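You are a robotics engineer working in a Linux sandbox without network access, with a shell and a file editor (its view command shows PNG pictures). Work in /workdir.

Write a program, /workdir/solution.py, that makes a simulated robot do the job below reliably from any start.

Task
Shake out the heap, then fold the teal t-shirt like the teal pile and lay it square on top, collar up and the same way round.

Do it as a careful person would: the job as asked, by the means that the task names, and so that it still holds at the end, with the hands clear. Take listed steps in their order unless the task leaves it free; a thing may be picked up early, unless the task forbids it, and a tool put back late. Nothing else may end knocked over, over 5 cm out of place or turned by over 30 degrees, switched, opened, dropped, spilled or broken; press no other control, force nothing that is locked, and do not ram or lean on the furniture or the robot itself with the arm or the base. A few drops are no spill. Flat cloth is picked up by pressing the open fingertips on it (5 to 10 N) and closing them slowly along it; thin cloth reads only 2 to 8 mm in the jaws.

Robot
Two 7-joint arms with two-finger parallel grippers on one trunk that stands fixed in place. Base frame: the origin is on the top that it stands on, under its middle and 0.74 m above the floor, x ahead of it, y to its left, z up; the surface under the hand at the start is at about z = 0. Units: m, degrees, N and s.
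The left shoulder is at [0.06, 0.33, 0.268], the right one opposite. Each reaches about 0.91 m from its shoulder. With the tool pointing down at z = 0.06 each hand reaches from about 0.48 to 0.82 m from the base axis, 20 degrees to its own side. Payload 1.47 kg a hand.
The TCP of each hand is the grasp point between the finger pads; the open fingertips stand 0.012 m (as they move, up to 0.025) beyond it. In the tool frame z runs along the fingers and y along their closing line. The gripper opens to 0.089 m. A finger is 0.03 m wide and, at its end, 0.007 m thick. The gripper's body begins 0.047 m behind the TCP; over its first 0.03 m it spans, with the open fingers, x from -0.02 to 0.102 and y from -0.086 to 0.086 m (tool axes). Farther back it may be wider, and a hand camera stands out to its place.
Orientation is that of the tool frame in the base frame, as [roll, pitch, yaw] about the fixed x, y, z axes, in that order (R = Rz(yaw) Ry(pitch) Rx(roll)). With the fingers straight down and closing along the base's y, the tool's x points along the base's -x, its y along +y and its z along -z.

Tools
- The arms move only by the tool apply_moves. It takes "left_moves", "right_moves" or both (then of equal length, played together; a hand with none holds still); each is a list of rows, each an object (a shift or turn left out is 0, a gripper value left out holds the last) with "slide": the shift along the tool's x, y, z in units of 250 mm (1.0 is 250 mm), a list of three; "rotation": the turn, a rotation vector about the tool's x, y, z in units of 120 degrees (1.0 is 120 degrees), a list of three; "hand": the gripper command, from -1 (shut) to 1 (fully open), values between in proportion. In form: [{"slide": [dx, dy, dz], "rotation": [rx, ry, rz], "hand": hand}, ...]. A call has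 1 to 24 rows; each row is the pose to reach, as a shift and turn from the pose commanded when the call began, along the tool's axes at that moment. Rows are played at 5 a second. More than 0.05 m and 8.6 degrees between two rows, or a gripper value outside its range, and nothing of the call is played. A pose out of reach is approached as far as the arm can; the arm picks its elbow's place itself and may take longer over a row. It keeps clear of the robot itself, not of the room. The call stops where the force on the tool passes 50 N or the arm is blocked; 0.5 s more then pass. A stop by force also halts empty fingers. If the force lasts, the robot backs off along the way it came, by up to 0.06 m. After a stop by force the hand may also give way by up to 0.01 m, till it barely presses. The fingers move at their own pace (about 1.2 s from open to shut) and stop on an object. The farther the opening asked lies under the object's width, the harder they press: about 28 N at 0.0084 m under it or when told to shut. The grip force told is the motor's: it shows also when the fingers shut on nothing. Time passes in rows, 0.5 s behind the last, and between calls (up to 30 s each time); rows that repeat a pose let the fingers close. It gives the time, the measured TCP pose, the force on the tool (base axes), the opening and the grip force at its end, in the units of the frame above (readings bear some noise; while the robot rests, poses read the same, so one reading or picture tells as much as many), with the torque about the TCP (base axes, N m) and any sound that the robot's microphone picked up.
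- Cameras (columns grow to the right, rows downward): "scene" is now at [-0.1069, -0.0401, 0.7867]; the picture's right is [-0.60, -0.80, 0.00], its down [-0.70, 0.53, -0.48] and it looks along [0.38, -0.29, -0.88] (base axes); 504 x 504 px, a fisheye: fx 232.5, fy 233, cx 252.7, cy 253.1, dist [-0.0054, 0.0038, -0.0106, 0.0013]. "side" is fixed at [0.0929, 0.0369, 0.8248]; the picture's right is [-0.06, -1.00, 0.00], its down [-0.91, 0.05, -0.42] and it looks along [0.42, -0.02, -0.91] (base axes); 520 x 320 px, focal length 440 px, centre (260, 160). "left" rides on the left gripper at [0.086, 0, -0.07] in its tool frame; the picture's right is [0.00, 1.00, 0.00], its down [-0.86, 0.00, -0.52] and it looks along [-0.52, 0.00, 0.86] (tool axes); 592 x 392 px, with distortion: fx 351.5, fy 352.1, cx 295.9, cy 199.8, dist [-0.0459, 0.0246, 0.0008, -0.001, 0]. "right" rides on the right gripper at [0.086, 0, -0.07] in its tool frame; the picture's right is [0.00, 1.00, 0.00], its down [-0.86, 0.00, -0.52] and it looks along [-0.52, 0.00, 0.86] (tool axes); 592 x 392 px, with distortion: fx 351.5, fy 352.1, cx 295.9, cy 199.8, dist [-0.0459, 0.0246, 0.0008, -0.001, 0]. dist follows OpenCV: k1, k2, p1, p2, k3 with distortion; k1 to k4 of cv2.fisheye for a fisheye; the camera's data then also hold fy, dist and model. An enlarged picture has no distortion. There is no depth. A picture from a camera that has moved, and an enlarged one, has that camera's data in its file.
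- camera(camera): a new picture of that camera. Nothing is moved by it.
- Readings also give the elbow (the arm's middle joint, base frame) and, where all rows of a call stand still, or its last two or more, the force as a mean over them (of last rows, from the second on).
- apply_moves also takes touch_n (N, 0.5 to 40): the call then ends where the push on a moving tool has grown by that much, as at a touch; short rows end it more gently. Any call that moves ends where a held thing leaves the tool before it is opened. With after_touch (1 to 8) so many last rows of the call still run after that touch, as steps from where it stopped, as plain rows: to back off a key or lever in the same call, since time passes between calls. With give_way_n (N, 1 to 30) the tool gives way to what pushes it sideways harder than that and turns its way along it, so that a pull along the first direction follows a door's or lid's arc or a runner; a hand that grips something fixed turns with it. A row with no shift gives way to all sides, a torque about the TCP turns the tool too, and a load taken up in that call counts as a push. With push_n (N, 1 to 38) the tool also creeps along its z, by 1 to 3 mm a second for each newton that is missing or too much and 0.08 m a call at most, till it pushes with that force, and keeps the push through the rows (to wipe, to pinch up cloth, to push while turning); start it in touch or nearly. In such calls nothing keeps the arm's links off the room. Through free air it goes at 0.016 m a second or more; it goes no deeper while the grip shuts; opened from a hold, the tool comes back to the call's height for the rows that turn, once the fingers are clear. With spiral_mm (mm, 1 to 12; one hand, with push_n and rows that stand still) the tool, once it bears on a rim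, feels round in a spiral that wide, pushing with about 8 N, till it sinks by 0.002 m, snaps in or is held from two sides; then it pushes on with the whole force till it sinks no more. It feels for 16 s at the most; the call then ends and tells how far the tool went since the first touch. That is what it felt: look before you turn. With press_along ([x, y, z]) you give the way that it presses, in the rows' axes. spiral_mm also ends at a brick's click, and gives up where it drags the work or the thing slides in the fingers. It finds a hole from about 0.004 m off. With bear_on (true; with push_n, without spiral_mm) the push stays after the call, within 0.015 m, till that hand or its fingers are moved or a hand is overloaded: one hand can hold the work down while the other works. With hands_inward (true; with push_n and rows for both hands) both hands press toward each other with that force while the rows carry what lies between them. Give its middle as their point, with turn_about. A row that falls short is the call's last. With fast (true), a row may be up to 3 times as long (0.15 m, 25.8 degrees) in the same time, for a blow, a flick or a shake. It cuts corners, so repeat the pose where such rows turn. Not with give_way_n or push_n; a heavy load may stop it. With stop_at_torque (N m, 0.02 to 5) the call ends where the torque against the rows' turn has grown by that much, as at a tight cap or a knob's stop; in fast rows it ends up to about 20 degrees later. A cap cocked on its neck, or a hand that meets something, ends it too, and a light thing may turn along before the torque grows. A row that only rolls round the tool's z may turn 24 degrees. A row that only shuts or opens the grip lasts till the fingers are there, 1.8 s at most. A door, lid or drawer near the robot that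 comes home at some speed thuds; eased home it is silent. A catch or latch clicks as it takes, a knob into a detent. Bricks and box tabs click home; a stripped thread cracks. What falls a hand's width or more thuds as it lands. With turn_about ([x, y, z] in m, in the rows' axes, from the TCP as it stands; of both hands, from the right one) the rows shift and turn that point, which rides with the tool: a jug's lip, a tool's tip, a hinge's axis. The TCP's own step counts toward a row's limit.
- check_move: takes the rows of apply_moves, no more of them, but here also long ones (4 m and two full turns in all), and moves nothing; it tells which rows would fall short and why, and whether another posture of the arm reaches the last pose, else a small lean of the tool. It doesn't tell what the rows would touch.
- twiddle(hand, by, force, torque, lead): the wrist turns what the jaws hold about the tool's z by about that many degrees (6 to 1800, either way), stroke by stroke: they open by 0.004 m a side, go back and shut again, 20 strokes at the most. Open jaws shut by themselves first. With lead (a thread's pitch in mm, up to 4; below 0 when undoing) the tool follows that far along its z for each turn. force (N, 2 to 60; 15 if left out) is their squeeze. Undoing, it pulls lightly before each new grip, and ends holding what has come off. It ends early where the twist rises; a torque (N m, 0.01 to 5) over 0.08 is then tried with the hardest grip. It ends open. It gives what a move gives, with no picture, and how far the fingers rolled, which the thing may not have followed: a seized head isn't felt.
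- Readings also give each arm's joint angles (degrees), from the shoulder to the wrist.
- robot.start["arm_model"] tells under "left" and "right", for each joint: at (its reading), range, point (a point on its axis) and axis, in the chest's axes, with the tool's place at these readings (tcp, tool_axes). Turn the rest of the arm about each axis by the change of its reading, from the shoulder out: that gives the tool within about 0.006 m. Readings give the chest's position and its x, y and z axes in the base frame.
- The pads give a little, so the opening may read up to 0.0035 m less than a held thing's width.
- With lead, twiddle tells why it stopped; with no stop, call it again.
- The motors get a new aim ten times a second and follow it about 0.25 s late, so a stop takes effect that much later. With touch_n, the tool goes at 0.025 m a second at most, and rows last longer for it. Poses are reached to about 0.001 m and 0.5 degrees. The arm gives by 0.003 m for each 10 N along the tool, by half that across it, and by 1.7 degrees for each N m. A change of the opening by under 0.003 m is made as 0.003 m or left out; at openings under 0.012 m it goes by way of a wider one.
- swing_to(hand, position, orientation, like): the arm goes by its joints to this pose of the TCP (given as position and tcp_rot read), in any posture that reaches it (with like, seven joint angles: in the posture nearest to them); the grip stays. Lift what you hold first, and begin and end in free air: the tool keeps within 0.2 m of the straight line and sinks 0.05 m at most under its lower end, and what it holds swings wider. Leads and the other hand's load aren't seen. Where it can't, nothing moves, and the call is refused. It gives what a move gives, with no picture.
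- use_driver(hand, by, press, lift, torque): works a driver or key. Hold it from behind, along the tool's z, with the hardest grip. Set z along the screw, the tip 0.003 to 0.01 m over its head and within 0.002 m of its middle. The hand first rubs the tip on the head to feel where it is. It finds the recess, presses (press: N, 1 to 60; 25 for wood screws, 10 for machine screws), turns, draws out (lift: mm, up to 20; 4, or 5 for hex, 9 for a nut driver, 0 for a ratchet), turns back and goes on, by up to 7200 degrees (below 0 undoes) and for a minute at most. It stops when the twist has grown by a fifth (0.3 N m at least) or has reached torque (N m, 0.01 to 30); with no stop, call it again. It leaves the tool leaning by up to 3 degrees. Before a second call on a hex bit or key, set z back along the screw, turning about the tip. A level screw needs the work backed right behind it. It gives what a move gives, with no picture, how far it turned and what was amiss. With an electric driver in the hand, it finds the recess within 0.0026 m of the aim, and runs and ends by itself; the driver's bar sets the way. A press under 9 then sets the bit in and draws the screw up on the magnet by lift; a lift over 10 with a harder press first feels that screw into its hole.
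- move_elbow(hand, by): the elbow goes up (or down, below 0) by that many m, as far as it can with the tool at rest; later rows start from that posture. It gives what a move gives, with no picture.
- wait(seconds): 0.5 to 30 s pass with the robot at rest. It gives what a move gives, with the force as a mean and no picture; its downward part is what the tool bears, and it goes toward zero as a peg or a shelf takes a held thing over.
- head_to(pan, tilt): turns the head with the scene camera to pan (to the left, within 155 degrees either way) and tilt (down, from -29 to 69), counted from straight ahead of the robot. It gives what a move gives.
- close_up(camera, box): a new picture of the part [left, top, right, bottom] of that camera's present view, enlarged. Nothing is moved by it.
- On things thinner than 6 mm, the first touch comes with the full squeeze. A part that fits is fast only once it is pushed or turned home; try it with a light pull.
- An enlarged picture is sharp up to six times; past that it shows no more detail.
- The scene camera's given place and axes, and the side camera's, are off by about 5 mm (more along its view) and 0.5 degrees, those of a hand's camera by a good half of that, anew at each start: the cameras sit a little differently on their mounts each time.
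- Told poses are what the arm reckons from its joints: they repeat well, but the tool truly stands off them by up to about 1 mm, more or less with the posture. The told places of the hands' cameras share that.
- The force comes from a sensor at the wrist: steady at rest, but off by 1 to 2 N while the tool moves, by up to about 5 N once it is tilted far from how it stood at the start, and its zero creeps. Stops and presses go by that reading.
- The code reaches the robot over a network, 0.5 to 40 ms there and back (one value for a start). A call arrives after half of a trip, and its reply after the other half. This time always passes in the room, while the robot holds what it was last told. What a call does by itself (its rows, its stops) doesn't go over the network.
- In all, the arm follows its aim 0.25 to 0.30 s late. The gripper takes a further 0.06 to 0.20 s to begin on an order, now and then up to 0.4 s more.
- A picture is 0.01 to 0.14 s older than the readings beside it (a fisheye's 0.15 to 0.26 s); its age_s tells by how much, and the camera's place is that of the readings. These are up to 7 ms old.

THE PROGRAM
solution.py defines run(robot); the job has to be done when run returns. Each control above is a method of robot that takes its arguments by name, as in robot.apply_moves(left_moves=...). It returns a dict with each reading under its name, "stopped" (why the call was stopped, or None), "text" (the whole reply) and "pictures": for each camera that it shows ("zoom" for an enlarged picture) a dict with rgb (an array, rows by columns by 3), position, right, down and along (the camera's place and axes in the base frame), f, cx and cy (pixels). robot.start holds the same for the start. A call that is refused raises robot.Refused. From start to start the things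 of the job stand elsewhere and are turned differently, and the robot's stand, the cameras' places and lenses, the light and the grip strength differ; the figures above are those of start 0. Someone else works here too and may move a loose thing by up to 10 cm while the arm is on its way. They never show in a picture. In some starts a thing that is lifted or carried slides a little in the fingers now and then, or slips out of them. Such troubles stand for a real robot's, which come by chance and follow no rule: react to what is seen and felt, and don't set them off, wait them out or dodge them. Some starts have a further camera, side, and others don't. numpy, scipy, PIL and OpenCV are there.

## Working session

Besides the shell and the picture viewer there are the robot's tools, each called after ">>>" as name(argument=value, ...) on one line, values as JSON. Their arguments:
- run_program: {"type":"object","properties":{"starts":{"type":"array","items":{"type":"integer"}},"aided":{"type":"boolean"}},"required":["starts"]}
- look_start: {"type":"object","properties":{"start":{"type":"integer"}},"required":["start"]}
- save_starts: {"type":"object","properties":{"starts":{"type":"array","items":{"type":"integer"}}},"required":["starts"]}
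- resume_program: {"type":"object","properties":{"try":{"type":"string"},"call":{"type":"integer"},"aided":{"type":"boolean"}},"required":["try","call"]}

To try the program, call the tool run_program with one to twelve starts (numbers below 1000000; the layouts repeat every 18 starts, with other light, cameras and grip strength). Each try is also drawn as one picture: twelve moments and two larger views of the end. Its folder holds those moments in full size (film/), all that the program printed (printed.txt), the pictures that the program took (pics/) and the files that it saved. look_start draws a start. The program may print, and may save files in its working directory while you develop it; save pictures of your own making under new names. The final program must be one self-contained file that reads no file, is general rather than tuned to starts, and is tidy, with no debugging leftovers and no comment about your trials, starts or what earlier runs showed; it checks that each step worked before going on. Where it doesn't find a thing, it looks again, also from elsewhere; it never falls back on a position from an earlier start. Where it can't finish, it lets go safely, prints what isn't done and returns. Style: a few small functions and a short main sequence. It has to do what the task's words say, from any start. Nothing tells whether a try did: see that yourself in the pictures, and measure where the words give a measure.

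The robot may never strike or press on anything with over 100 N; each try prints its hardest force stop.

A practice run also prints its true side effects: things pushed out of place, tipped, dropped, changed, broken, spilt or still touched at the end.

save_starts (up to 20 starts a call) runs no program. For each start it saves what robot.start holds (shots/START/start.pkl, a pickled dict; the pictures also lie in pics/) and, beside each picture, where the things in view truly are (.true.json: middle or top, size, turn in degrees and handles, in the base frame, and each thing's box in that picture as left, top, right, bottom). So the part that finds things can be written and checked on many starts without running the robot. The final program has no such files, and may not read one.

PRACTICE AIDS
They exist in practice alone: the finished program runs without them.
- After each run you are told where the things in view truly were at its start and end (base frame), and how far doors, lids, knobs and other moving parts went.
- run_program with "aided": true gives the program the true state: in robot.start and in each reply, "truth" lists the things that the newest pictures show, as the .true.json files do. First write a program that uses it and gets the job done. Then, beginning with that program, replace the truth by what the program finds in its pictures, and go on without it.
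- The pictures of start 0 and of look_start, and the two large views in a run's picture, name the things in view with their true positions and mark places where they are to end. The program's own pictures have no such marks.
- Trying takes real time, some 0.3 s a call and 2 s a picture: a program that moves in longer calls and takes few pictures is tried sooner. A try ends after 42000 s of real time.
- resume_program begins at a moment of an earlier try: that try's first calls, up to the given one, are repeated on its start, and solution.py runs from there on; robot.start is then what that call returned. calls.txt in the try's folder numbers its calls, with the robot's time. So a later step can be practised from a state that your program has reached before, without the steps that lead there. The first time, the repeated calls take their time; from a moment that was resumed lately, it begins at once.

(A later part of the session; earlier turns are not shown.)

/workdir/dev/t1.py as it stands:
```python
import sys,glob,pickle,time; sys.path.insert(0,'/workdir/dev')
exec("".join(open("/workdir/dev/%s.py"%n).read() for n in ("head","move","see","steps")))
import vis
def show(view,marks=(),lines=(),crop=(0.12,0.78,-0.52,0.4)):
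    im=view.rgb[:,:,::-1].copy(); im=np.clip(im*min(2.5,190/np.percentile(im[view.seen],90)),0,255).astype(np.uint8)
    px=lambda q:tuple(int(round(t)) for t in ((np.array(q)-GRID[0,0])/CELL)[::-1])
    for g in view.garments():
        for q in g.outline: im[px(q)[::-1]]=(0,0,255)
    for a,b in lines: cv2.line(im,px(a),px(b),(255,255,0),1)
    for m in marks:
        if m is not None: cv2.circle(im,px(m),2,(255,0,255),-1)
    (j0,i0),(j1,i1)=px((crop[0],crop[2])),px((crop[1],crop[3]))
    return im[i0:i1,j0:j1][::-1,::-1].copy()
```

```bash
cd /workdir && cat dev/see.py
```

```text
# ---------------------------------------------------------------- seeing

CELL = 0.002         # pictures are laid out on a level grid of such cells
GRID = np.array([0.08, -0.62]) + CELL * np.indices((390, 580)).transpose(1, 2, 0)
FLAT = 0.004         # height of cloth that lies flat on the table


def project(picture, points):
    """Pixels at which points of the base frame show."""
    x, y, z = ((points - picture['position']) @ np.array(picture[axis]) for axis in ('right', 'down', 'along'))
    x, y = x / np.maximum(z, 1e-3), y / np.maximum(z, 1e-3)
    if picture.get('dist') is not None:
        k1, k2, p1, p2, k3 = picture['dist']
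        r = np.minimum(x * x + y * y, 1.5)
        radial = 1 + r * (k1 + r * (k2 + r * k3))
        x, y = x * (radial + 2 * p1 * y + 2 * p2 * x) + p2 * r, y * (radial + 2 * p2 * x + 2 * p1 * y) + p1 * r
    return np.stack([picture['f'] * x + picture['cx'], picture.get('fy', picture['f']) * y + picture['cy']], -1)


def grown(mask, by):
    return cv2.distanceTransform((~mask).astype(np.uint8), cv2.DIST_L2, 5) * CELL <= by


def around(xy, radius):
    return ((GRID - xy) ** 2).sum(-1) < radius ** 2


class View:
    """The upper share of a picture as it lies on the level plane at height z."""

    def __init__(self, picture, z=FLAT, share=1.0):
        rgb = cv2.GaussianBlur(picture['rgb'][:int(share * len(picture['rgb']))].astype(np.float32), (0, 0), 0.8)
        pixels = project(picture, np.dstack([GRID, np.full(GRID.shape[:2], z)])).astype(np.float32)
        self.rgb = cv2.remap(rgb, pixels, None, cv2.INTER_LINEAR)
        self.seen = ((pixels > 1) & (pixels < np.array(rgb.shape[1::-1]) - 2)).all(-1)
        r, g, b = np.moveaxis(self.rgb, -1, 0)
        self.teal = (g > 1.22 * r + 2) & (g > 0.7 * b)
        self.yellow = (g > 1.8 * b + 10) & (r > g) & (r < 1.45 * g)

    def garments(self, without=False):
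        """The pieces of teal cloth in view, the largest first."""
        cloth = ((self.teal | self.yellow) & ~np.array(without)).astype(np.uint8)
        cloth = cv2.morphologyEx(cv2.medianBlur(cloth, 3), cv2.MORPH_CLOSE, np.ones((5, 5)))
        contours = sorted(cv2.findContours(cloth, cv2.RETR_EXTERNAL, cv2.CHAIN_APPROX_NONE)[0], key=cv2.contourArea, reverse=True)
        found = [Garment(self, c) for c in contours if cv2.contourArea(c) * CELL ** 2 > 0.012]
        return [g for g in found if self.teal[g.mask].mean() > 0.5]


def motif_of(yellow):
    """Middle and area of the print whose yellow cells are given."""
    points = GRID[cv2.medianBlur(yellow.astype(np.uint8), 3) > 0].astype(np.float32)
    if len(points) > 50:
        points = points[np.linalg.norm(points - np.median(points, 0), axis=1) < 0.08]
    if len(points) <= 50:
        return None, 0.0
    moments = cv2.moments(cv2.convexHull(points / CELL))
    return np.array([moments['m10'], moments['m01']]) / max(moments['m00'], 1) * CELL, moments['m00'] * CELL ** 2


class Garment:
    """A piece of cloth in a view: its outline, its middle, and its print as far as that shows."""

    def __init__(self, view, contour):
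        self.view = view
        self.mask = cv2.drawContours(np.zeros(view.teal.shape, np.uint8), [contour], 0, 1, -1) > 0
        self.outline = GRID[contour[:, 0, 1], contour[:, 0, 0]]
        self.middle, self.area = GRID[self.mask].mean(0), self.mask.sum() * CELL ** 2
        self.motif, self.motif_area = motif_of(view.yellow & self.mask)

    def box(self):
        """Middle, sides and heading of the first side of the smallest rectangle round it."""
        return cv2.minAreaRect(self.outline.astype(np.float32))

    def ends(self, direction=None):
        """Two spots just inside its outermost ends, in that direction or else on its longest diameter."""
        hull = cv2.convexHull(self.outline.astype(np.float32))[:, 0]
        between = hull[:, None] - hull
        spans = np.linalg.norm(between, axis=2) if direction is None else between @ direction
        tips = hull[list(divmod(spans.argmax(), len(hull)))]
        return [tip + 0.023 * unit(GRID[self.mask & around(tip, 0.03)].mean(0) - tip) for tip in tips]


class Body:
    """Hem and sides of a shirt that lies open, neck toward the heading angle; u runs to the neck and v to the left."""

    def __init__(self, outline, angle):
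        for _ in range(3):
            self.along, self.across = way(angle), way(angle + 90)
            u, v = outline @ self.along, outline @ self.across
            lower = (u > u.min() + 0.05) & (u < u.min() + 0.55 * np.ptp(u))
            middle, half = (v[lower].max() + v[lower].min()) / 2, np.ptp(v[lower]) / 2
            hem = (u < u.mean()) & (abs(v - middle) < half - 0.035)
            edges = [(v[hem], u[hem])] + [(u[lower & (side * (v - middle) > 0)], v[lower & (side * (v - middle) > 0)]) for side in (1, -1)]
            if min(len(a) for a, _ in edges) < 20:
                self.fault = np.inf
                return
            lines = [np.polyfit(a, b, 1) for a, b in edges]
            angle += np.degrees(np.arctan(lines[1][0] + lines[2][0])) / 2
        self.hem, self.sides = lines[0], {1: lines[1], -1: lines[2]}
        self.u, self.v, self.length = u, v, np.ptp(u)
        self.width = np.linalg.norm(self.corner(1) - self.corner(-1))
        self.fault = (np.mean([np.std(b - np.polyval(line, a)) for (a, b), line in zip(edges, lines)])
                      + 0.01 * abs(lines[0][0]) + 0.01 * abs(lines[1][0] - lines[2][0]))

    def point(self, u, v):
        return u * self.along + v * self.across

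    def corner(self, side):
        (a, b), (c, d) = self.hem, self.sides[side]
        u = (a * d + b) / (1 - a * c)
        return self.point(u, c * u + d)


def camera_error(reply, hand, pictures):
    """How far the hand's camera sits off its told place (in its own axes), by where the open fingers show.

    The last picture belongs to reply; the others, of other backgrounds, help to tell the fingers from dark things."""
    picture = pictures[-1]
    bright = cv2.GaussianBlur(np.max([p['rgb'].max(2) for p in pictures], 0).astype(np.float32), (0, 0), 1)
    dark = np.clip(3 - bright / (np.percentile(bright, 3) + 1), -1, 1).astype(np.float32)
    tool = Rot.from_euler('xyz', reply[hand + '_tcp_rot'], degrees=True)
    half = reply[hand + '_gripper_width'] / 2
    slopes, shifts = [], []
    for side in (1, -1):
        finger = reply[hand + '_position'] + tool.apply(
            [(x, side * (half + y), z) for x in (0.015, -0.015) for y in (0, 0.008) for z in (0.012, -0.02)])
        pixels = project(picture, finger)
        shape = cv2.fillConvexPoly(np.zeros_like(dark), cv2.convexHull(np.round(pixels).astype(np.int32)), 1)
        shape = 2 * shape - cv2.dilate(shape, np.ones((13, 13)))
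        u, v = np.round(pixels[0]).astype(int)
        score = cv2.matchTemplate(dark[v - 38:v + 93, u - 68:u + 68], shape[v - 10:v + 65, u - 40:u + 40], cv2.TM_CCORR)
        shifts += list(np.array(cv2.minMaxLoc(score)[3]) - 28)
        slopes += list((project(picture, finger[0] - 0.001 * camera_axes(picture)) - pixels[0]).T / 0.001)
    error, misfit = np.linalg.lstsq(np.array(slopes), np.array(shifts, float), rcond=None)[:2]
    return error if misfit.sum() < 16 else np.zeros(3)


def camera_axes(picture):
    return np.array([picture[axis] for axis in ('right', 'down', 'along')])


def find_body(garment, pile):
    """The best fit of hem and sides, or None where the shirt lies open neither in its width nor in its length."""
    fits = [b for b in (Body(garment.outline, angle) for angle in range(0, 360, 15)) if b.fault < 0.008]
    fits = [b for b in fits if 0.8 < b.width / pile.width < 2.1 and (b.width > 1.55 * pile.width or b.length > 1.75 * pile.length)]
    if garment.motif is not None:
        fits = [b for b in fits if (garment.motif - b.corner(1)) @ b.along > 0.52 * b.length]
    return min(fits, key=lambda b: b.fault, default=None)


def offset(view, guide, spot, radius):
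    """The shift from where the guide view has the cloth round spot to where this view has it, and how well they then agree."""
    near = view.seen & around(spot, radius)
    if near.sum() * CELL ** 2 < radius ** 2:
        return np.zeros(2), 0.0
    j, i, wide, high = cv2.boundingRect(near.astype(np.uint8))
    span = 18
    patch = (near * (2.0 * view.teal - 1)).astype(np.float32)[i:i + high, j:j + wide]
    field = np.pad(2.0 * guide.teal - 1, span).astype(np.float32)[i:i + high + 2 * span, j:j + wide + 2 * span]
    shifts = (span - np.indices((2 * span + 1,) * 2).reshape(2, -1).T) * CELL
    score = cv2.matchTemplate(field, patch, cv2.TM_CCORR).ravel() / near.sum() - 0.3 * np.linalg.norm(shifts, axis=1)
    return shifts[score >= score.max() - 0.002].mean(0), score.max()
```

```bash
cd /workdir && cat dev/steps.py
```

```text
class Eyes:
    """Takes pictures, with the cameras' places corrected."""

    def __init__(self, arms):
        self.arms, self.robot = arms, arms.robot
        self.head_error = np.zeros(3)
        self.error = {}
        for h in HANDS:
            pictures = [self.robot.start['pictures'][h], self.robot.camera(camera=h)['pictures'][h]]
            self.error[h] = camera_error(arms.reply, h, pictures)

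    def head(self):
        lens = self.robot.start['pictures']['scene']
        box = [round(lens[centre] + side * 0.465 * lens['f']) for side in (-1, 1) for centre in ('cx', 'cy')]
        picture = self.robot.close_up(camera='scene', box=box)['pictures']['zoom']
        return dict(picture, position=picture['position'] + self.head_error)

    def hand(self, hand):
        picture = self.robot.camera(camera=hand)['pictures'][hand]
        return dict(picture, position=picture['position'] + self.error[hand] @ camera_axes(picture))

    def from_above(self, xy, height, lean):
        """A picture by the left hand's camera from that place; the more the fingers lean, the steeper it looks down."""
        p = at(xy, height) - Rot.from_euler('y', -lean, degrees=True).apply([0.086, 0, 0.07])
        self.arms.move(FAST, left=[to(p, 180, (lean, 0), 0.089), to(), to()])
        return self.hand('left')


def nearest(picture, z, xy):
    garments = [g for g in View(picture, z).garments() if np.linalg.norm(g.middle - xy) < 0.2]
    if not garments:
        raise Trouble('the teal cloth is not where it was seen')
    return min(garments, key=lambda g: np.linalg.norm(g.middle - xy))


class Pile:
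    """The folded shirts, measured from above and then followed in the head's pictures."""

    def __init__(self, eyes, xy):
        self.eyes = eyes
        head = eyes.head()
        pictures = [eyes.from_above(xy + (0.11, aside), 0.44, 8) for aside in (0.14, 0)]
        motifs = [nearest(p, 0, xy).motif for p in pictures]
        if any(m is None for m in motifs):
            raise Trouble('the print on the pile does not show')
        rays = [(m - p['position'][:2]) / p['position'][2] for m, p in zip(motifs, pictures)]
        self.height = (motifs[0] - motifs[1]) @ (rays[0] - rays[1]) / np.sum((rays[0] - rays[1]) ** 2)
        top = nearest(pictures[1], self.height, xy)
        middle, sides, angle = top.box()
        quarter = max(range(4), key=lambda k: way(angle + 90 * k) @ (middle - top.motif))
        self.middle, self.motif, self.motif_area = np.array(middle), top.motif, top.motif_area
        self.heading = heading(way(angle + 90 * quarter))
        self.length, self.width = sides[quarter % 2], sides[1 - quarter % 2]
        error = top.motif - nearest(head, self.height, xy).motif
        if np.linalg.norm(error) > 0.035:
            raise Trouble('the pile has been moved')
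        eyes.head_error[:2] += error
        self.seen = nearest(dict(head, position=head['position'] + at(error, 0)), self.height, xy)

    def follow(self, head):
        """Take over where the head's picture has the pile, if it has been moved; tells whether it has."""
        shown = [g for g in View(head, self.height).garments() if abs(g.motif_area / self.seen.motif_area - 1) < 0.15]
        now = min(shown, key=lambda g: np.linalg.norm(g.motif - self.motif), default=None)
        if now is None or not 0.008 < np.linalg.norm(now.motif - self.motif) < 0.15:
            return False
        whole = abs(now.area / self.seen.area - 1) < 0.1
        turn = (now.box()[2] - self.seen.box()[2] + 45) % 90 - 45 if whole else 0
        arm = self.middle - self.motif
        self.middle = now.motif + np.linalg.norm(arm) * way(heading(arm) + turn)
        self.motif, self.heading, self.seen = now.motif, self.heading + turn, now if whole else self.seen
        return True

    def covers(self, picture):
        """The cells of the table that it takes up or hides in that picture."""
        foot = np.array([self.middle + a * self.length / 2 * way(self.heading) + b * self.width / 2 * way(self.heading + 90)
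                         for a in (1, -1) for b in (1, -1)])
        camera = picture['position']
        top = camera[:2] + (foot - camera[:2]) * camera[2] / (camera[2] - self.height)
        cells = np.round((np.r_[foot, top] - GRID[0, 0]) / CELL).astype(np.int32)[:, ::-1]
        return grown(cv2.fillConvexPoly(np.zeros(GRID.shape[:2], np.uint8), cv2.convexHull(cells.copy()), 1) > 0, 0.014)


def free_table(view, heap):
    """How far the bare table round the heap goes: to the left and right (y) and ahead (x)."""
    shade = np.log(cv2.GaussianBlur(view.rgb, (0, 0), 1) + 8)
    edges = (np.hypot(cv2.Sobel(shade, -1, 1, 0), cv2.Sobel(shade, -1, 0, 1)).max(2) > 0.45) & ~grown(heap.mask, 0.03)
    x, y = GRID[:, 0, 0], GRID[0, :, 1]
    beside = y[edges[(x > 0.3) & (x < 0.6)].sum(0) > 5]
    left, right = min(beside[beside > heap.middle[1]], default=y[-1]), max(beside[beside < heap.middle[1]], default=y[0])
    ahead = x[(edges[:, (y > right) & (y < left)].mean(1) > 0.5) & (x > 0.55)]
    return left, right, min(ahead, default=x[-1])


# ---------------------------------------------------------------- the job

class Job:
    """Finds the pile and a place to work, and keeps an eye on the shirt."""

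    def __init__(self, arms):
        self.arms = arms
        arms.move(FAST, left=[to(PARK['left'], 180), to()], right=[to(PARK['right']), to()])
        self.eyes = Eyes(arms)
        for pan in (-3, -25, 20, -3):
            arms.reply = arms.robot.head_to(pan=pan, tilt=58)
            garments = View(self.eyes.head()).garments()[:2]
            if len(garments) == 2:
                break
        else:
            raise Trouble('the heap and the pile are not both to be seen')
        pile, heap = sorted(garments, key=lambda g: np.prod(g.box()[1]) / g.area)
        self.pile = Pile(self.eyes, pile.middle)
        left, right, ahead = np.array(free_table(heap.view, heap)) + self.eyes.head_error[[1, 1, 0]]
        self.neck = np.array([np.clip(ahead - 0.1, 0.58, 0.645), np.clip(right + 0.378, -0.1, 0.05)])
        self.left = np.clip(left, self.neck[1] + 0.12, self.neck[1] + 0.16)

    def look(self):
        """The shirt as it lies on the table, and its body if it lies open."""
        self.arms.park()
        head = self.eyes.head()
        self.pile.follow(head)
        garments = View(head).garments(self.pile.covers(head))
        if not garments:
            raise Trouble('the shirt is not to be seen')
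        return garments[0], find_body(garments[0], self.pile)


def reach(spots):
    """How far the arms must reach for these spots, and how far across each other."""
    return max(np.linalg.norm(spots[h] - SHOULDER[h][:2]) for h in HANDS) + max(0, spots['right'][1] - spots['left'][1])


def approach(job, shirt, spots, yaws, opening, radius=0.13, slack=0):
    """Bring the hands over two spots of the shirt and tell, by a look from close by, just where these are."""
    arms, shifts = job.arms, {}
    for h in HANDS:
        arms.swing(h, READY[h], yaws[h])
    arms.move(FAST, **{h: [to(at(spots[h], 0.17), yaws[h], (0, 0), opening), to()] for h in HANDS})
    for h in HANDS:
        picture = job.eyes.hand(h)
        view = View(picture, share=0.57)
        view.seen &= ~job.pile.covers(picture)
        shifts[h], agreement = offset(view, shirt.view, spots[h], radius)
        if agreement < 0.55 or np.linalg.norm(shifts[h]) > 0.03:
            raise Trouble('the shirt has been moved')
    return {h: spots[h] + shifts[h] * (np.linalg.norm(shifts[h]) > slack) for h in HANDS}


def pinch(arms, spots, opening, thickness=0.001, push=7.5, slow=False):
    """Press the open fingertips on the cloth and close them; again and wider where they take too little."""
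    arms.move(FAST, **{h: [to(at(spots[h], TIP + 0.045))] * 2 for h in spots})
    empty = list(spots)
    for width in (opening, opening + 0.01, opening + 0.02):
        arms.move(**{h: [to(grip=width), to(at(spots[h], TIP + 0.015))] for h in empty})
        widths = [width] * 4 + (list(np.arange(width - 0.005, 0.013, -0.005)) if slow else []) + [0]
        arms.play({h: [(arms.pose[h], w) for w in widths] for h in empty}, push_n=push)
        for h in empty:
            arms.pose[h][2] = arms.position(h)[2]
        empty = [h for h in empty if not thickness < arms.opening(h) < 0.02]
        if not empty:
            return
        arms.move(**{h: [to(grip=width), to(at(spots[h], TIP + 0.02))] for h in empty})
    raise Trouble('the cloth did not come between the fingers')


def shake_out(job, shirt, body):
    """Shake the shirt by its outermost ends and lay it face up, with the hem where the hands can take it."""
    arms, y = job.arms, job.neck[1] - 0.115
    if body is None:
        arms.swing('left', READY['left'], 180)
        shirt = nearest(job.eyes.from_above(shirt.middle - (0.02, 0), 0.48, 22), FLAT, shirt.middle)
    ends = shirt.ends(body and body.across)
    spots = min((dict(zip(HANDS, pair)) for pair in (ends, ends[::-1])), key=reach)
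    wrists = {'left': 66, 'right': 140}
    spots = approach(job, shirt, spots, {h: yaw_at(h, spots[h], wrists[h]) for h in HANDS}, 0.035, 0.05, 0.012)
    pinch(arms, spots, 0.035)
    half = 0.84 * job.pile.length
    arms.move(**{h: to(at(spots[h], 0.12)) for h in HANDS})
    arms.carry(half, [((0.46, y), 0.40, 90)], wrists=wrists)
    arms.shake()
    shown = motif_of(View(job.eyes.head(), 0.31).yellow & around((0.5, y), 0.15))[1]
    if shown > 0.8 * job.pile.motif_area:
        arms.carry(half, [((0.33, y), 0.31, 90), ((0.60, y), 0.07, 90)], wrists=wrists)
    else:
        hem = job.left - 0.06
        arms.carry(half - 0.004, [((0.43, hem - 0.08), 0.42, 140), ((0.41, hem), 0.41, 180)], ease=0.8, wrists=wrists)
        arms.carry(half - 0.004, [((0.41, hem), 0.34, 180), ((0.41, hem - 0.26), 0.08, 165)], wrists=wrists)
    arms.release(0.035)


def hem_corners(body):
    hem = unit(body.corner(1) - body.corner(-1))
    return {h: body.corner(SIDE[h]) + 0.015 * body.along - SIDE[h] * 0.018 * hem for h in HANDS}


def lay_flat(job, shirt, body):
    """Shake the shirt by its hem corners and draw it out on the table, neck first."""
    arms, length, spots = job.arms, 2.12 * job.pile.length, hem_corners(body)
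    start = (heading(spots['left'] - spots['right']) + 90) % 360 - 90
    turn = LIE + 90 - start

    def below_neck(distance, aside=0):
        return job.neck - distance * way(LIE) + aside * way(LIE + 90)

    yaws = {h: arms.best_yaw(h, start - 90, [(spots[h], 0)] + [(below_neck(d, SIDE[h] * 0.14), turn) for d in (0, length)]) for h in HANDS}
    spots = approach(job, shirt, spots, yaws, 0.03)
    pinch(arms, spots, 0.03)
    half = np.linalg.norm(spots['left'] - spots['right']) / 2 - 0.002
    arms.carry(half, [((spots['left'] + spots['right']) / 2 + 0.1 * body.along, 0.25, start + 0.3 * turn),
                      (below_neck(0.22), 0.45, start + 0.7 * turn), (below_neck(0.22), 0.53, LIE + 90)])
    arms.shake()
    arms.carry(half, [(below_neck(-0.02), length + 0.025, LIE + 90, 25 * way(LIE))], 0.16, 1.1)
    arms.carry(half, [(below_neck(-0.01), length - 0.005, LIE + 90), (below_neck(length - 0.065), 0.075, LIE + 90, (0, 0)),
                      (below_neck(length - 0.02), TIP + 0.012, LIE + 90)])
    arms.release()


def tuck(job, shirt, body, side):
    """Lift one side by its fold line till it hangs, and lay it down again outward, so that it ends up underneath."""
    arms, middle, out = job.arms, shirt.motif @ body.across, side * body.across
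    line, pull = (job.pile.width / 2 - P['in1'], 0.065) if sticks_out(job, shirt, body, -side) else (job.pile.width / 2 - P['in2'], P['pull'])
    spots = {'left': body.point(body.u.max() - 0.042, middle) + line * out,
             'right': body.point(np.polyval(body.hem, middle + side * 0.08) + 0.022, middle) + (line - P['hem']) * out}
    yaws = {h: arms.best_yaw(h, heading(out), [(spots[h] + v * out, 0) for v in (-0.12, 0, pull)]) for h in HANDS}
    spots = approach(job, shirt, spots, yaws, 0.035)
    pinch(arms, spots, 0.035)
    lifts = {'left': 0.142, 'right': 0.11}
    up = {h: [(-0.35 * z, 0.55 * z), (-0.85 * z, z)] for h, z in lifts.items()}
    down = {h: [(-0.7 * z, 0.75 * z), (-0.03, 0.025), (pull, 0.012)] for h, z in lifts.items()}
    for path in (up, down):
        arms.move(0.15, **{h: [to(at(spots[h] + v * out, TIP + z)) for v, z in path[h]] for h in HANDS})
        arms.check_hold()
    arms.release()


def stack(job, shirt, body):
    """Lift the strip by its middle and lay it on the pile, folded in two, from the collar's edge to the fold's."""
    arms, pile = job.arms, job.pile
    edge, half, across, splay = pile.length / 2, P['half'], heading(body.across), P['splay']
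    fold = shirt.motif @ body.along - (edge - np.linalg.norm(pile.middle - pile.motif)) - P['below']
    middle = body.point(fold, (np.polyval(body.sides[1], fold) + np.polyval(body.sides[-1], fold)) / 2)
    spots = {h: middle + SIDE[h] * 0.068 * body.across for h in HANDS}
    yaws = {h: arms.best_yaw(h, across - 90, [(spots[h], 0), (pile.middle, pile.heading + 90 - across)], SIDE[h] * body.across) for h in HANDS}
    middle = sum(approach(job, shirt, spots, yaws, P['open']).values()) / 2
    spots = {h: middle + SIDE[h] * half * body.across for h in HANDS}
    if splay:
        arms.move(FAST, right=to(at(spots['right'], 0.1)), left=to(at(spots['left'] + 0.035 * body.across, 0.15)))
        pinch(arms, {'right': spots['right']}, P['open'], P['thick'], P['push'], P['slow'])
        arms.move(right=to(at(spots['right'] - 0.008 * body.across, TIP + 0.01), tilt=2 * splay * body.across))
        pinch(arms, {'left': spots['left']}, P['open'], P['thick'], P['push'], P['slow'])
    else:
        pinch(arms, spots, P['open'], P['thick'], P['push'], P['slow'])
    half += P['stretch']
    arms.carry(half, [(middle, TIP + 0.05, across, (0, 0)), (middle, TIP + pile.height + pile.length + 0.045, across, (0, 0))], 0.15, 0.8, splay=splay)

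    def over_pile(along, z):
        """Both hands lean as the left one has to, so that they keep clear of each other."""
        p, aside = at(pile.middle + along * way(pile.heading), TIP + pile.height + z), way(pile.heading + 90)
        return p[:2], p[2], pile.heading + 90, needed_lean('left', p + at(half * aside, 0), -splay * aside)

    for _ in range(3):
        arms.carry(half, [over_pile(edge + 0.025, pile.length + 0.02)], 0.2, 0.8, splay=splay)
        if not pile.follow(job.eyes.head()):
            break
    arms.carry(half, [over_pile(edge + 0.02, pile.length - 0.005), over_pile(0.055 - edge, 0.05), over_pile(0.015 - edge, 0.024)], 0.15, splay=splay)
    arms.release(0.04)
    arms.together(half, [over_pile(0.04 - edge, 0.065)], splay=splay)
    arms.together(half + 0.01, [over_pile(0.04 - edge, 0.065)], splay=splay, grip=0)
    arms.together(half + 0.01, [over_pile(0.04 - edge, 0.029), over_pile(0.009 - edge, 0.022), over_pile(0.009 - edge, 0.06)], 0.1, splay=splay)
    peek(job, half + 0.03, over_pile)


def peek(job, half, over_pile):
    job.arms.together(half, [over_pile(-0.04, 0.16)], FAST, splay=P['splay'])


def stack_faults(job):
    """What a look from above finds amiss with the shirt on the pile."""
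    pile = job.pile
    job.arms.move(FAST, right=to(PARK['right'], tilt=(0, 0)))
    job.arms.swing('left', READY['left'], 180)
    top = nearest(job.eyes.from_above(pile.middle + (0.11, 0), 0.46, 8), pile.height + 0.015, pile.middle)
    job.arms.park()
    beyond = abs((top.outline - pile.middle) @ np.array([way(pile.heading), way(pile.heading + 90)]).T).max(0)
    beyond = (beyond - (pile.length / 2, pile.width / 2)).max()
    faults = []
    if beyond > 0.02:
        faults.append('it sticks out by %.1f cm' % (100 * beyond))
    if top.motif is None or np.linalg.norm(top.motif - pile.motif) > 0.025:
        faults.append('its print is not over that of the pile')
    return faults


def sticks_out(job, shirt, body, side):
    return (side * (body.v - shirt.motif @ body.across)).max() > job.pile.width / 2 + 0.025


def next_step(job, stuck):
    """Do what the shirt needs next; tells whether it then lies on the pile."""
    shirt, body = job.look()
    spread = body is not None and body.length > 1.8 * job.pile.length
    if stuck or body is None or (spread and shirt.motif_area < 0.5 * job.pile.motif_area):
        shake_out(job, shirt, body)
    elif body.width > 1.55 * job.pile.width and not (spread and abs(heading(body.along) - LIE) < 20):
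        (lay_flat if reach(hem_corners(body)) < 0.76 else shake_out)(job, shirt, body)
    elif sticks_out(job, shirt, body, 1):
        tuck(job, shirt, body, 1)
    elif sticks_out(job, shirt, body, -1):
        tuck(job, shirt, body, -1)
    else:
        stack(job, shirt, body)
        return True
    return False


def let_go(arms):
    """Lay out on the table whatever still hangs from the hands, open them and draw them back."""
    holding = [h for h in HANDS if arms.holds(h) and arms.pose[h][2] > 0.2]
    try:
        for h in set(HANDS) - set(holding):
            arms.move(0.25, **{h: [to(grip=0.04), to(arms.pose[h][:3] + 0.12 * (SHOULDER[h] - arms.pose[h][:3]) + [0, 0, 0.03])]})
            arms.park([h])
        if holding:
            middle = np.mean([arms.pose[h][:3] for h in holding], 0)
            arms.move(0.25, **{h: [to(arms.pose[h][:3] - middle + p, tilt=(0, 0)) for p in ((0.3, -0.15, middle[2]), (0.6, -0.15, 0.08))] for h in holding})
    except (Trouble, arms.robot.Refused) as trouble:
        print('While letting go:', trouble)
    arms.reply = arms.robot.apply_moves(left_moves=[{'hand': 0}], right_moves=[{'hand': 0}])


def run(robot):
    arms, job, failures = Arms(robot), None, 0
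    for _ in range(12):
        try:
            job = job or Job(arms)
            if next_step(job, failures >= 2):
                print('On the pile', stack_faults(job))
                return
            failures = 0
        except (Trouble, robot.Refused) as trouble:
            print('Trying again:', trouble)
            failures += 1
            let_go(arms)
    print('Not done')


P = {'in1': 0.004, 'in2': 0.0, 'pull': 0.0, 'hem': 0.006, 'stretch': 0.002, 'half': 0.065, 'splay': 0, 'open': 0.04, 'thick': 0.001, 'push': 7.5, 'slow': False, 'below': 0.011}
```

```bash
cd /workdir && cat dev/var.py dev/wrap.py; cat dev/mkvar.py; cat dev/t9.py
```

```text
VAR = {}
SAVED = {'middle': [0.302, 0.169], 'pile': [21.801, 0.215, 0.178, 0.036, 0.904], 'head': [0.012, 0.003, 0.0], 'neck': [0.645, -0.073], 'left': 0.077, 'cams': [[1.095, 0.088, -0.382], [0.481, -1.414, -1.866]]}
RES = dict(half=0.048, splay=11, open=0.05, stretch=0.004)
VAR = {3: RES}


# ================================================================ development logging
import pickle, time, traceback
T0 = time.time()
_print = print
def print(*a):
    with open('log.txt', 'a') as f:
        _print(*a, file=f)
def R3(x):
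    return np.round(np.array(x, float), 3).tolist()
class Proxy:
    def __init__(self, robot):
        self.r, self.start, self.Refused, self.n, self.truth, self.tag = robot, robot.start, robot.Refused, 0, robot.start.get('truth'), 'start'
    def __getattr__(self, name):
        def call(**kw):
            self.n += 1
            r = getattr(self.r, name)(**kw)
            if name in ('camera', 'close_up'):
                p = next(iter(r['pictures'].values()))
                self.truth = r.get('truth')
                pickle.dump((p, self.truth, {k: v for k, v in STATE['arms'].reply.items() if k not in ('pictures', 'arm_model')}), open('s%03d_%s_%s.pkl' % (self.n, self.tag, kw['camera']), 'wb'))
            elif 'left_position' in r:
                print(' #%d %s%s t=%.1f real=%.0f' % (self.n, name[:5], ''.join(' ' + k for k in kw if k in ('push_n', 'fast')), r['time'], time.time() - T0),
                      *['| %s w=%.4f F=%s %s' % (R3(r[h + '_position']), r[h + '_gripper_width'], np.round(r[h + '_force']).astype(int).tolist(), np.round(r[h + '_joint angles']).astype(int).tolist()) for h in HANDS], r['stopped'] or '')
                for line in r['text'].splitlines():
                    if 'reach' in line or 'sound' in line or 'heard' in line:
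                        print('    !!', line[:300])
            return r
        return call
STATE = {}
LIMIT = 190
def logged(name, after=None):
    f = globals()[name]
    def g(*a, **k):
        if after is None:
            print('==', name, *[x for x in a if isinstance(x, (int, float))]); STATE['robot'].tag = name
        out = f(*a, **k)
        if after: after(out, *a)
        return out
    globals()[name] = g
for n in ('shake_out', 'lay_flat', 'tuck', 'stack', 'stack_faults', 'let_go'):
    logged(n)
logged('offset', lambda o, *a: print('   offset', R3(o[0]), 'agreement %.2f' % o[1], 'spot', R3(a[2])))
logged('camera_error', lambda o, *a: print('   camera error', R3(o * 1000)))
logged('free_table', lambda o, *a: print('   free', R3(o)))
def thing(name):
    c = [t for t in (STATE['robot'].truth or []) if t['name'] == name]
    return max(c, key=lambda t: t['centre'][2]) if c else None
_look = Job.look
def look(job):
    STATE['robot'].tag = 'look'
    if 'job' not in STATE:
        STATE['job'] = job; p = job.pile
        print('PILE', R3(p.middle), R3([p.heading, p.length, p.width, p.height, p.motif_area * 100]), 'head error', R3(job.eyes.head_error), 'neck', R3(job.neck), 'left', R3(job.left), thing('folded teal t-shirt'))
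    s, b = _look(job)
    if job.arms.reply['time'] > LIMIT:
        raise RuntimeError('time limit')
    text = 'LOOK area %.3f motif %s %.4f' % (s.area, s.motif is not None and R3(s.motif), s.motif_area)
    if b is not None:
        m = (s.middle if s.motif is None else s.motif) @ b.across
        text += ' fault %.4f w %.3f head %.1f len %.3f corners %s hem %s most %s' % (b.fault, b.width, heading(b.along), np.ptp(b.u), R3([b.corner(1), b.corner(-1)]), R3([b.corner(k) @ b.across - m for k in (1, -1)]), R3([b.v.max() - m, b.v.min() - m]))
    print(text)
    t = thing('teal t-shirt')
    if t: print('    truth', {k: t[k] for k in ('own_corners', 'neck', 'top_z', 'lies_open')})
    return s, b
Job.look = look
_init = Arms.__init__
def init(self, robot):
    _init(self, robot); STATE['arms'] = self
Arms.__init__ = init
IDS = {0: [0.4493, 0.1116, 0.2817, 0.3525, -0.171, 0.3416], 1: [0.3374, 0.1991, 0.3409, 0.4472, -0.1194, 0.2699], 2: [0.3794, 0.0972, 0.3516, 0.3522, -0.1713, 0.3548], 3: [0.4471, 0.1196, 0.2644, 0.3343, -0.2045, 0.3672], 4: [0.377, 0.1064, 0.3706, 0.3363, -0.2008, 0.3724], 5: [0.3828, 0.0813, 0.3071, 0.348, -0.1794, 0.371], 6: [0.4452, 0.1273, 0.2731, 0.3628, -0.1473, 0.3148], 7: [0.3292, 0.2123, 0.3706, 0.4362, -0.1546, 0.2765], 8: [0.3859, 0.0686, 0.3318, 0.3697, -0.2784, 0.3023], 9: [0.377, 0.1056, 0.3497, 0.4062, -0.2219, 0.3019], 10: [0.4355, 0.1576, 0.2983, 0.4967, -0.336, 0.2717], 11: [0.4519, 0.0992, 0.2627, 0.3278, -0.2144, 0.362], 12: [0.4366, 0.1538, 0.282, 0.4063, -0.2208, 0.3146], 13: [0.3709, 0.1227, 0.3644, 0.3401, -0.1942, 0.3401], 14: [0.3826, 0.087, 0.3375, 0.3983, -0.2348, 0.3144], 15: [0.385, 0.0712, 0.3329, 0.3845, -0.2572, 0.3523], 16: [0.3864, 0.062, 0.3372, 0.3978, -0.2365, 0.2824], 17: [0.3703, 0.1279, 0.3047, 0.382, -0.2597, 0.2933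]}
_peek = peek
def side_view(job, tag):
    arms, pile = job.arms, job.pile
    STATE['robot'].tag = tag
    back = arms.pose['right'].copy()
    out = way(pile.heading + 90)
    arms.move(FAST, right=[to(at(pile.middle - 0.2 * out + 0.02 * way(pile.heading), 0.2), tilt=40 * out), to(at(pile.middle - 0.17 * out + 0.02 * way(pile.heading), 0.115)), to(), to()])
    job.eyes.hand('right')
    arms.move(FAST, right=[to(at(arms.pose['right'], 0.2)), to(back[:3], tilt=back[4:])])
def peek(job, half, over_pile):
    _peek(job, half, over_pile)
    side_view(job, 'peek')
def pile_box(p):
    pic = STATE['robot'].camera(camera='scene')['pictures']['scene']
    u, v = project(dict(pic, dist=None), at(p.middle, 0.04))
    d = np.hypot(u - pic['cx'], v - pic['cy']); k = np.arctan(d / pic['f']) * pic['f'] / d
    u, v = pic['cx'] + k * (u - pic['cx']), pic['cy'] + k * (v - pic['cy'])
    return [int(u - 50), int(v - 50), int(u + 50), int(v + 50)]
def resumed(job, arms):
    job.arms = arms
    for h in HANDS:
        arms.pose[h][3] = yaw_at(h, arms.pose[h], SIDE[h] * arms.reply[h + '_joint angles'][6]) + (arms.pose[h][3] - yaw_at(h, arms.pose[h], SIDE[h] * arms.reply[h + '_joint angles'][6]) + 180) % 360 - 180
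    job.eyes = e = Eyes.__new__(Eyes); e.arms, e.robot = arms, arms.robot
    e.head_error, e.error = np.array(SAVED['head']), {h: np.array(v) / 1000 for h, v in zip(HANDS, SAVED['cams'])}
    job.pile = p = Pile.__new__(Pile); p.eyes = e
    p.middle = np.array(SAVED['middle']); p.heading, p.length, p.width, p.height, p.motif_area = SAVED['pile']; p.motif_area /= 100
    p.seen = nearest(e.head(), p.height, p.middle); p.motif = p.middle - 0.064 * way(p.heading)
    job.neck, job.left = np.array(SAVED['neck']), SAVED['left']
_run = run
def run(robot):
    STATE['box'] = pile_box
    here = np.array(robot.start['left_position'] + robot.start['right_position'])
    sid = min(IDS, key=lambda i: np.abs(np.array(IDS[i]) - here).sum())
    P.update(VAR.get(sid, {})); print('VARIANT', sid, P)
    if robot.start['time'] > 1:
        P.update(RES); print('RESUMED', P)
        robot.start['pictures'] = {'scene': robot.camera(camera='scene')['pictures']['scene']}
        Job.__init__ = resumed
    STATE['robot'] = Proxy(robot)
    try:
        _run(STATE['robot'])
    except Exception:
        print(traceback.format_exc()); _print(traceback.format_exc()[-600:])
    r = STATE['robot']; r.tag = 'end'
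    if 'job' in STATE:
        p = STATE['job'].pile
        r.close_up(camera='scene', box=pile_box(p))
        S, T = thing('teal t-shirt'), thing('folded teal t-shirt')
        if S:
            loc = lambda q: R3([(q[:2] - p.middle) @ way(p.heading), (q[:2] - p.middle) @ way(p.heading + 90), q[2]])
            print('END neck', loc(S['neck']), 'corners', [loc(q) for q in S['corners']], 'own', [loc(q) for q in S['own_corners']], S['top_z'])
    _print(''.join(l for l in open('log.txt') if l.startswith(('Trying', 'Not', 'On the', 'END')))[-700:])
"""mkvar.py RUNDIR 'dict(...)': var.py for a resume"""
import sys,re
log=open('/workdir/runs/%s/log.txt'%sys.argv[1]).read()
m=re.search(r'PILE (\[.*?\]) (\[.*?\]) head error (\[.*?\]) neck (\[.*?\]) left ([-0-9.]+)',log)
S=dict(zip(('middle','pile','head','neck','left'),map(eval,m.groups()))); S['cams']=[eval(x) for x in re.findall(r'camera error (\[.*?\])',log)]
open('/workdir/dev/var.py','w').write('\nVAR = {}\nSAVED = %r\nRES = %s\n'%(S,sys.argv[2]))
"""t9.py RUN starts...: pile before and after, in the pile's true frame"""
exec(open('/workdir/dev/t1.py').read())
import re
run=sys.argv[1]; ims=[];labels=[]
def rect(p,c,ang,z,res=0.001,h=0.16):
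    a=np.arange(h,-h,-res); U,V=np.meshgrid(a,a,indexing='ij')
    P=c+U[...,None]*way(ang)+V[...,None]*way(ang+90)
    uv=project(p,np.dstack([P,np.full(U.shape,z)])).astype(np.float32)
    im=cv2.remap(p['rgb'][:,:,::-1].copy(),uv,None,cv2.INTER_CUBIC)
    px=lambda u,v:(int(round((h-v)/res)),int(round((h-u)/res)))
    cv2.rectangle(im,px(0.107,0.088),px(-0.107,-0.088),(255,255,0),1)
    cv2.rectangle(im,px(0.1145+0.015,0.0945+0.015),px(-0.1145-0.015,-0.0945-0.015),(0,0,255),1)
    return im
for s in sys.argv[2:]:
    d=glob.glob('/workdir/runs/%s/'%(s if '_' in s else run+'_start'+s))[0]
    log=open(d+'log.txt').read()
    if 'RESUMED' in log: cams=eval(re.search(r'SAVED = (.*)',open(d+'solution.py').read()).group(1))['cams']; log+=''.join('camera error %s\n'%c for c in cams)
    errs=[np.array(eval(m))/1000 for m in re.findall(r'camera error (\[.*?\])',log)]
    m=re.search(r'PILE (\[.*?\]) (\[.*?\])',log); c=np.array(eval(m.group(1))); ang=eval(m.group(2))[0]
    for f,z in [(f,0.06) for f in sorted(glob.glob(d+'*stack_faults_left.pkl'))]:
        p,t,r=pickle.load(open(f,'rb')); p=dict(p,position=p['position']+errs[0]@camera_axes(p))
        ims.append(rect(p,c,ang,z)); labels.append(s)
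vis.sheet(ims,4,labels=labels)
```

>>> resume_program(try="015_start8", call=73, aided=true)

```text
start 8: the program ran to its end; ended at 171 s after 36 calls; force stops 0; side effects: none; picture: runs/016_start8/film.png
truly, at the start (base frame, m): teal t-shirt middle [0.441, -0.067, 0.032], its own corners (two of the hem, then the upper outer ends) [[0.445, -0.146, 0.001], [0.436, -0.074, 0.001], [0.539, -0.018, 0.001], [0.364, -0.122, 0.001]], the middle of its top edge [0.463, 0.017, 0.005], 21% lying open; folded teal t-shirt middle [0.302, 0.167, 0.031], turned -69.0 degrees; folded teal t-shirt middle [0.3, 0.171, 0.01], turned -71.0 degrees; laundry tray middle [0.603, 0.247, 0.03], turned -93.0 degrees; folded orange shorts middle [0.329, -0.624, 0.024], turned -89.0 degrees; storm peg middle [0.36, 0.37, 0.008], turned -82.0 degrees; storm peg middle [0.42, 0.37, 0.008], turned -100.0 degrees; folded orange shorts middle [0.309, -0.627, 0.008], turned -91.0 degrees
truly, at the end (base frame, m): teal t-shirt middle [0.28, 0.161, 0.057], its own corners (two of the hem, then the upper outer ends) [[0.335, 0.223, 0.047], [0.355, 0.162, 0.046], [0.343, 0.159, 0.058], [0.325, 0.185, 0.049]], the middle of its top edge [0.392, 0.19, 0.043], 28% lying open; folded orange shorts middle [0.329, -0.624, 0.024], turned -89.0 degrees; storm peg middle [0.36, 0.37, 0.008], turned -82.0 degrees; folded orange shorts middle [0.309, -0.627, 0.008], turned -91.0 degrees; peg tin middle [0.25, 0.37, 0.02], turned -90.0 degrees; storm peg middle [0.42, 0.37, 0.008], turned -100.0 degrees; folded teal t-shirt middle [0.302, 0.167, 0.031], turned -69.0 degrees; folded teal t-shirt middle [0.3, 0.171, 0.01], turned -71.0 degrees; orange shorts middle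 [0.613, -0.6, 0.038], its own corners (two of the hem, then the upper outer ends) [[0.568, -0.589, 0.005], [0.577, -0.719, 0.005], [0.681, -0.718, 0.01], [0.707, -0.57, 0.006]], the middle of its top edge [0.634, -0.675, 0.005], 18% lying open; laundry tray middle [0.62, -0.62, 0.03], turned -90.0 degrees; laundry tray middle [0.603, 0.247, 0.03], turned -93.0 degrees
On the pile ['it sticks out by 2.6 cm']
END neck [0.091, -0.014, 0.043] corners [[-0.123, -0.069, 0.052], [0.078, -0.102, 0.059], [0.082, 0.089, 0.051], [-0.116, 0.086, 0.068]] own [[0.051, 0.038, 0.047], [0.047, -0.026, 0.046], [0.034, -0.025, 0.058], [0.027, 0.006, 0.049]] 0.08
```

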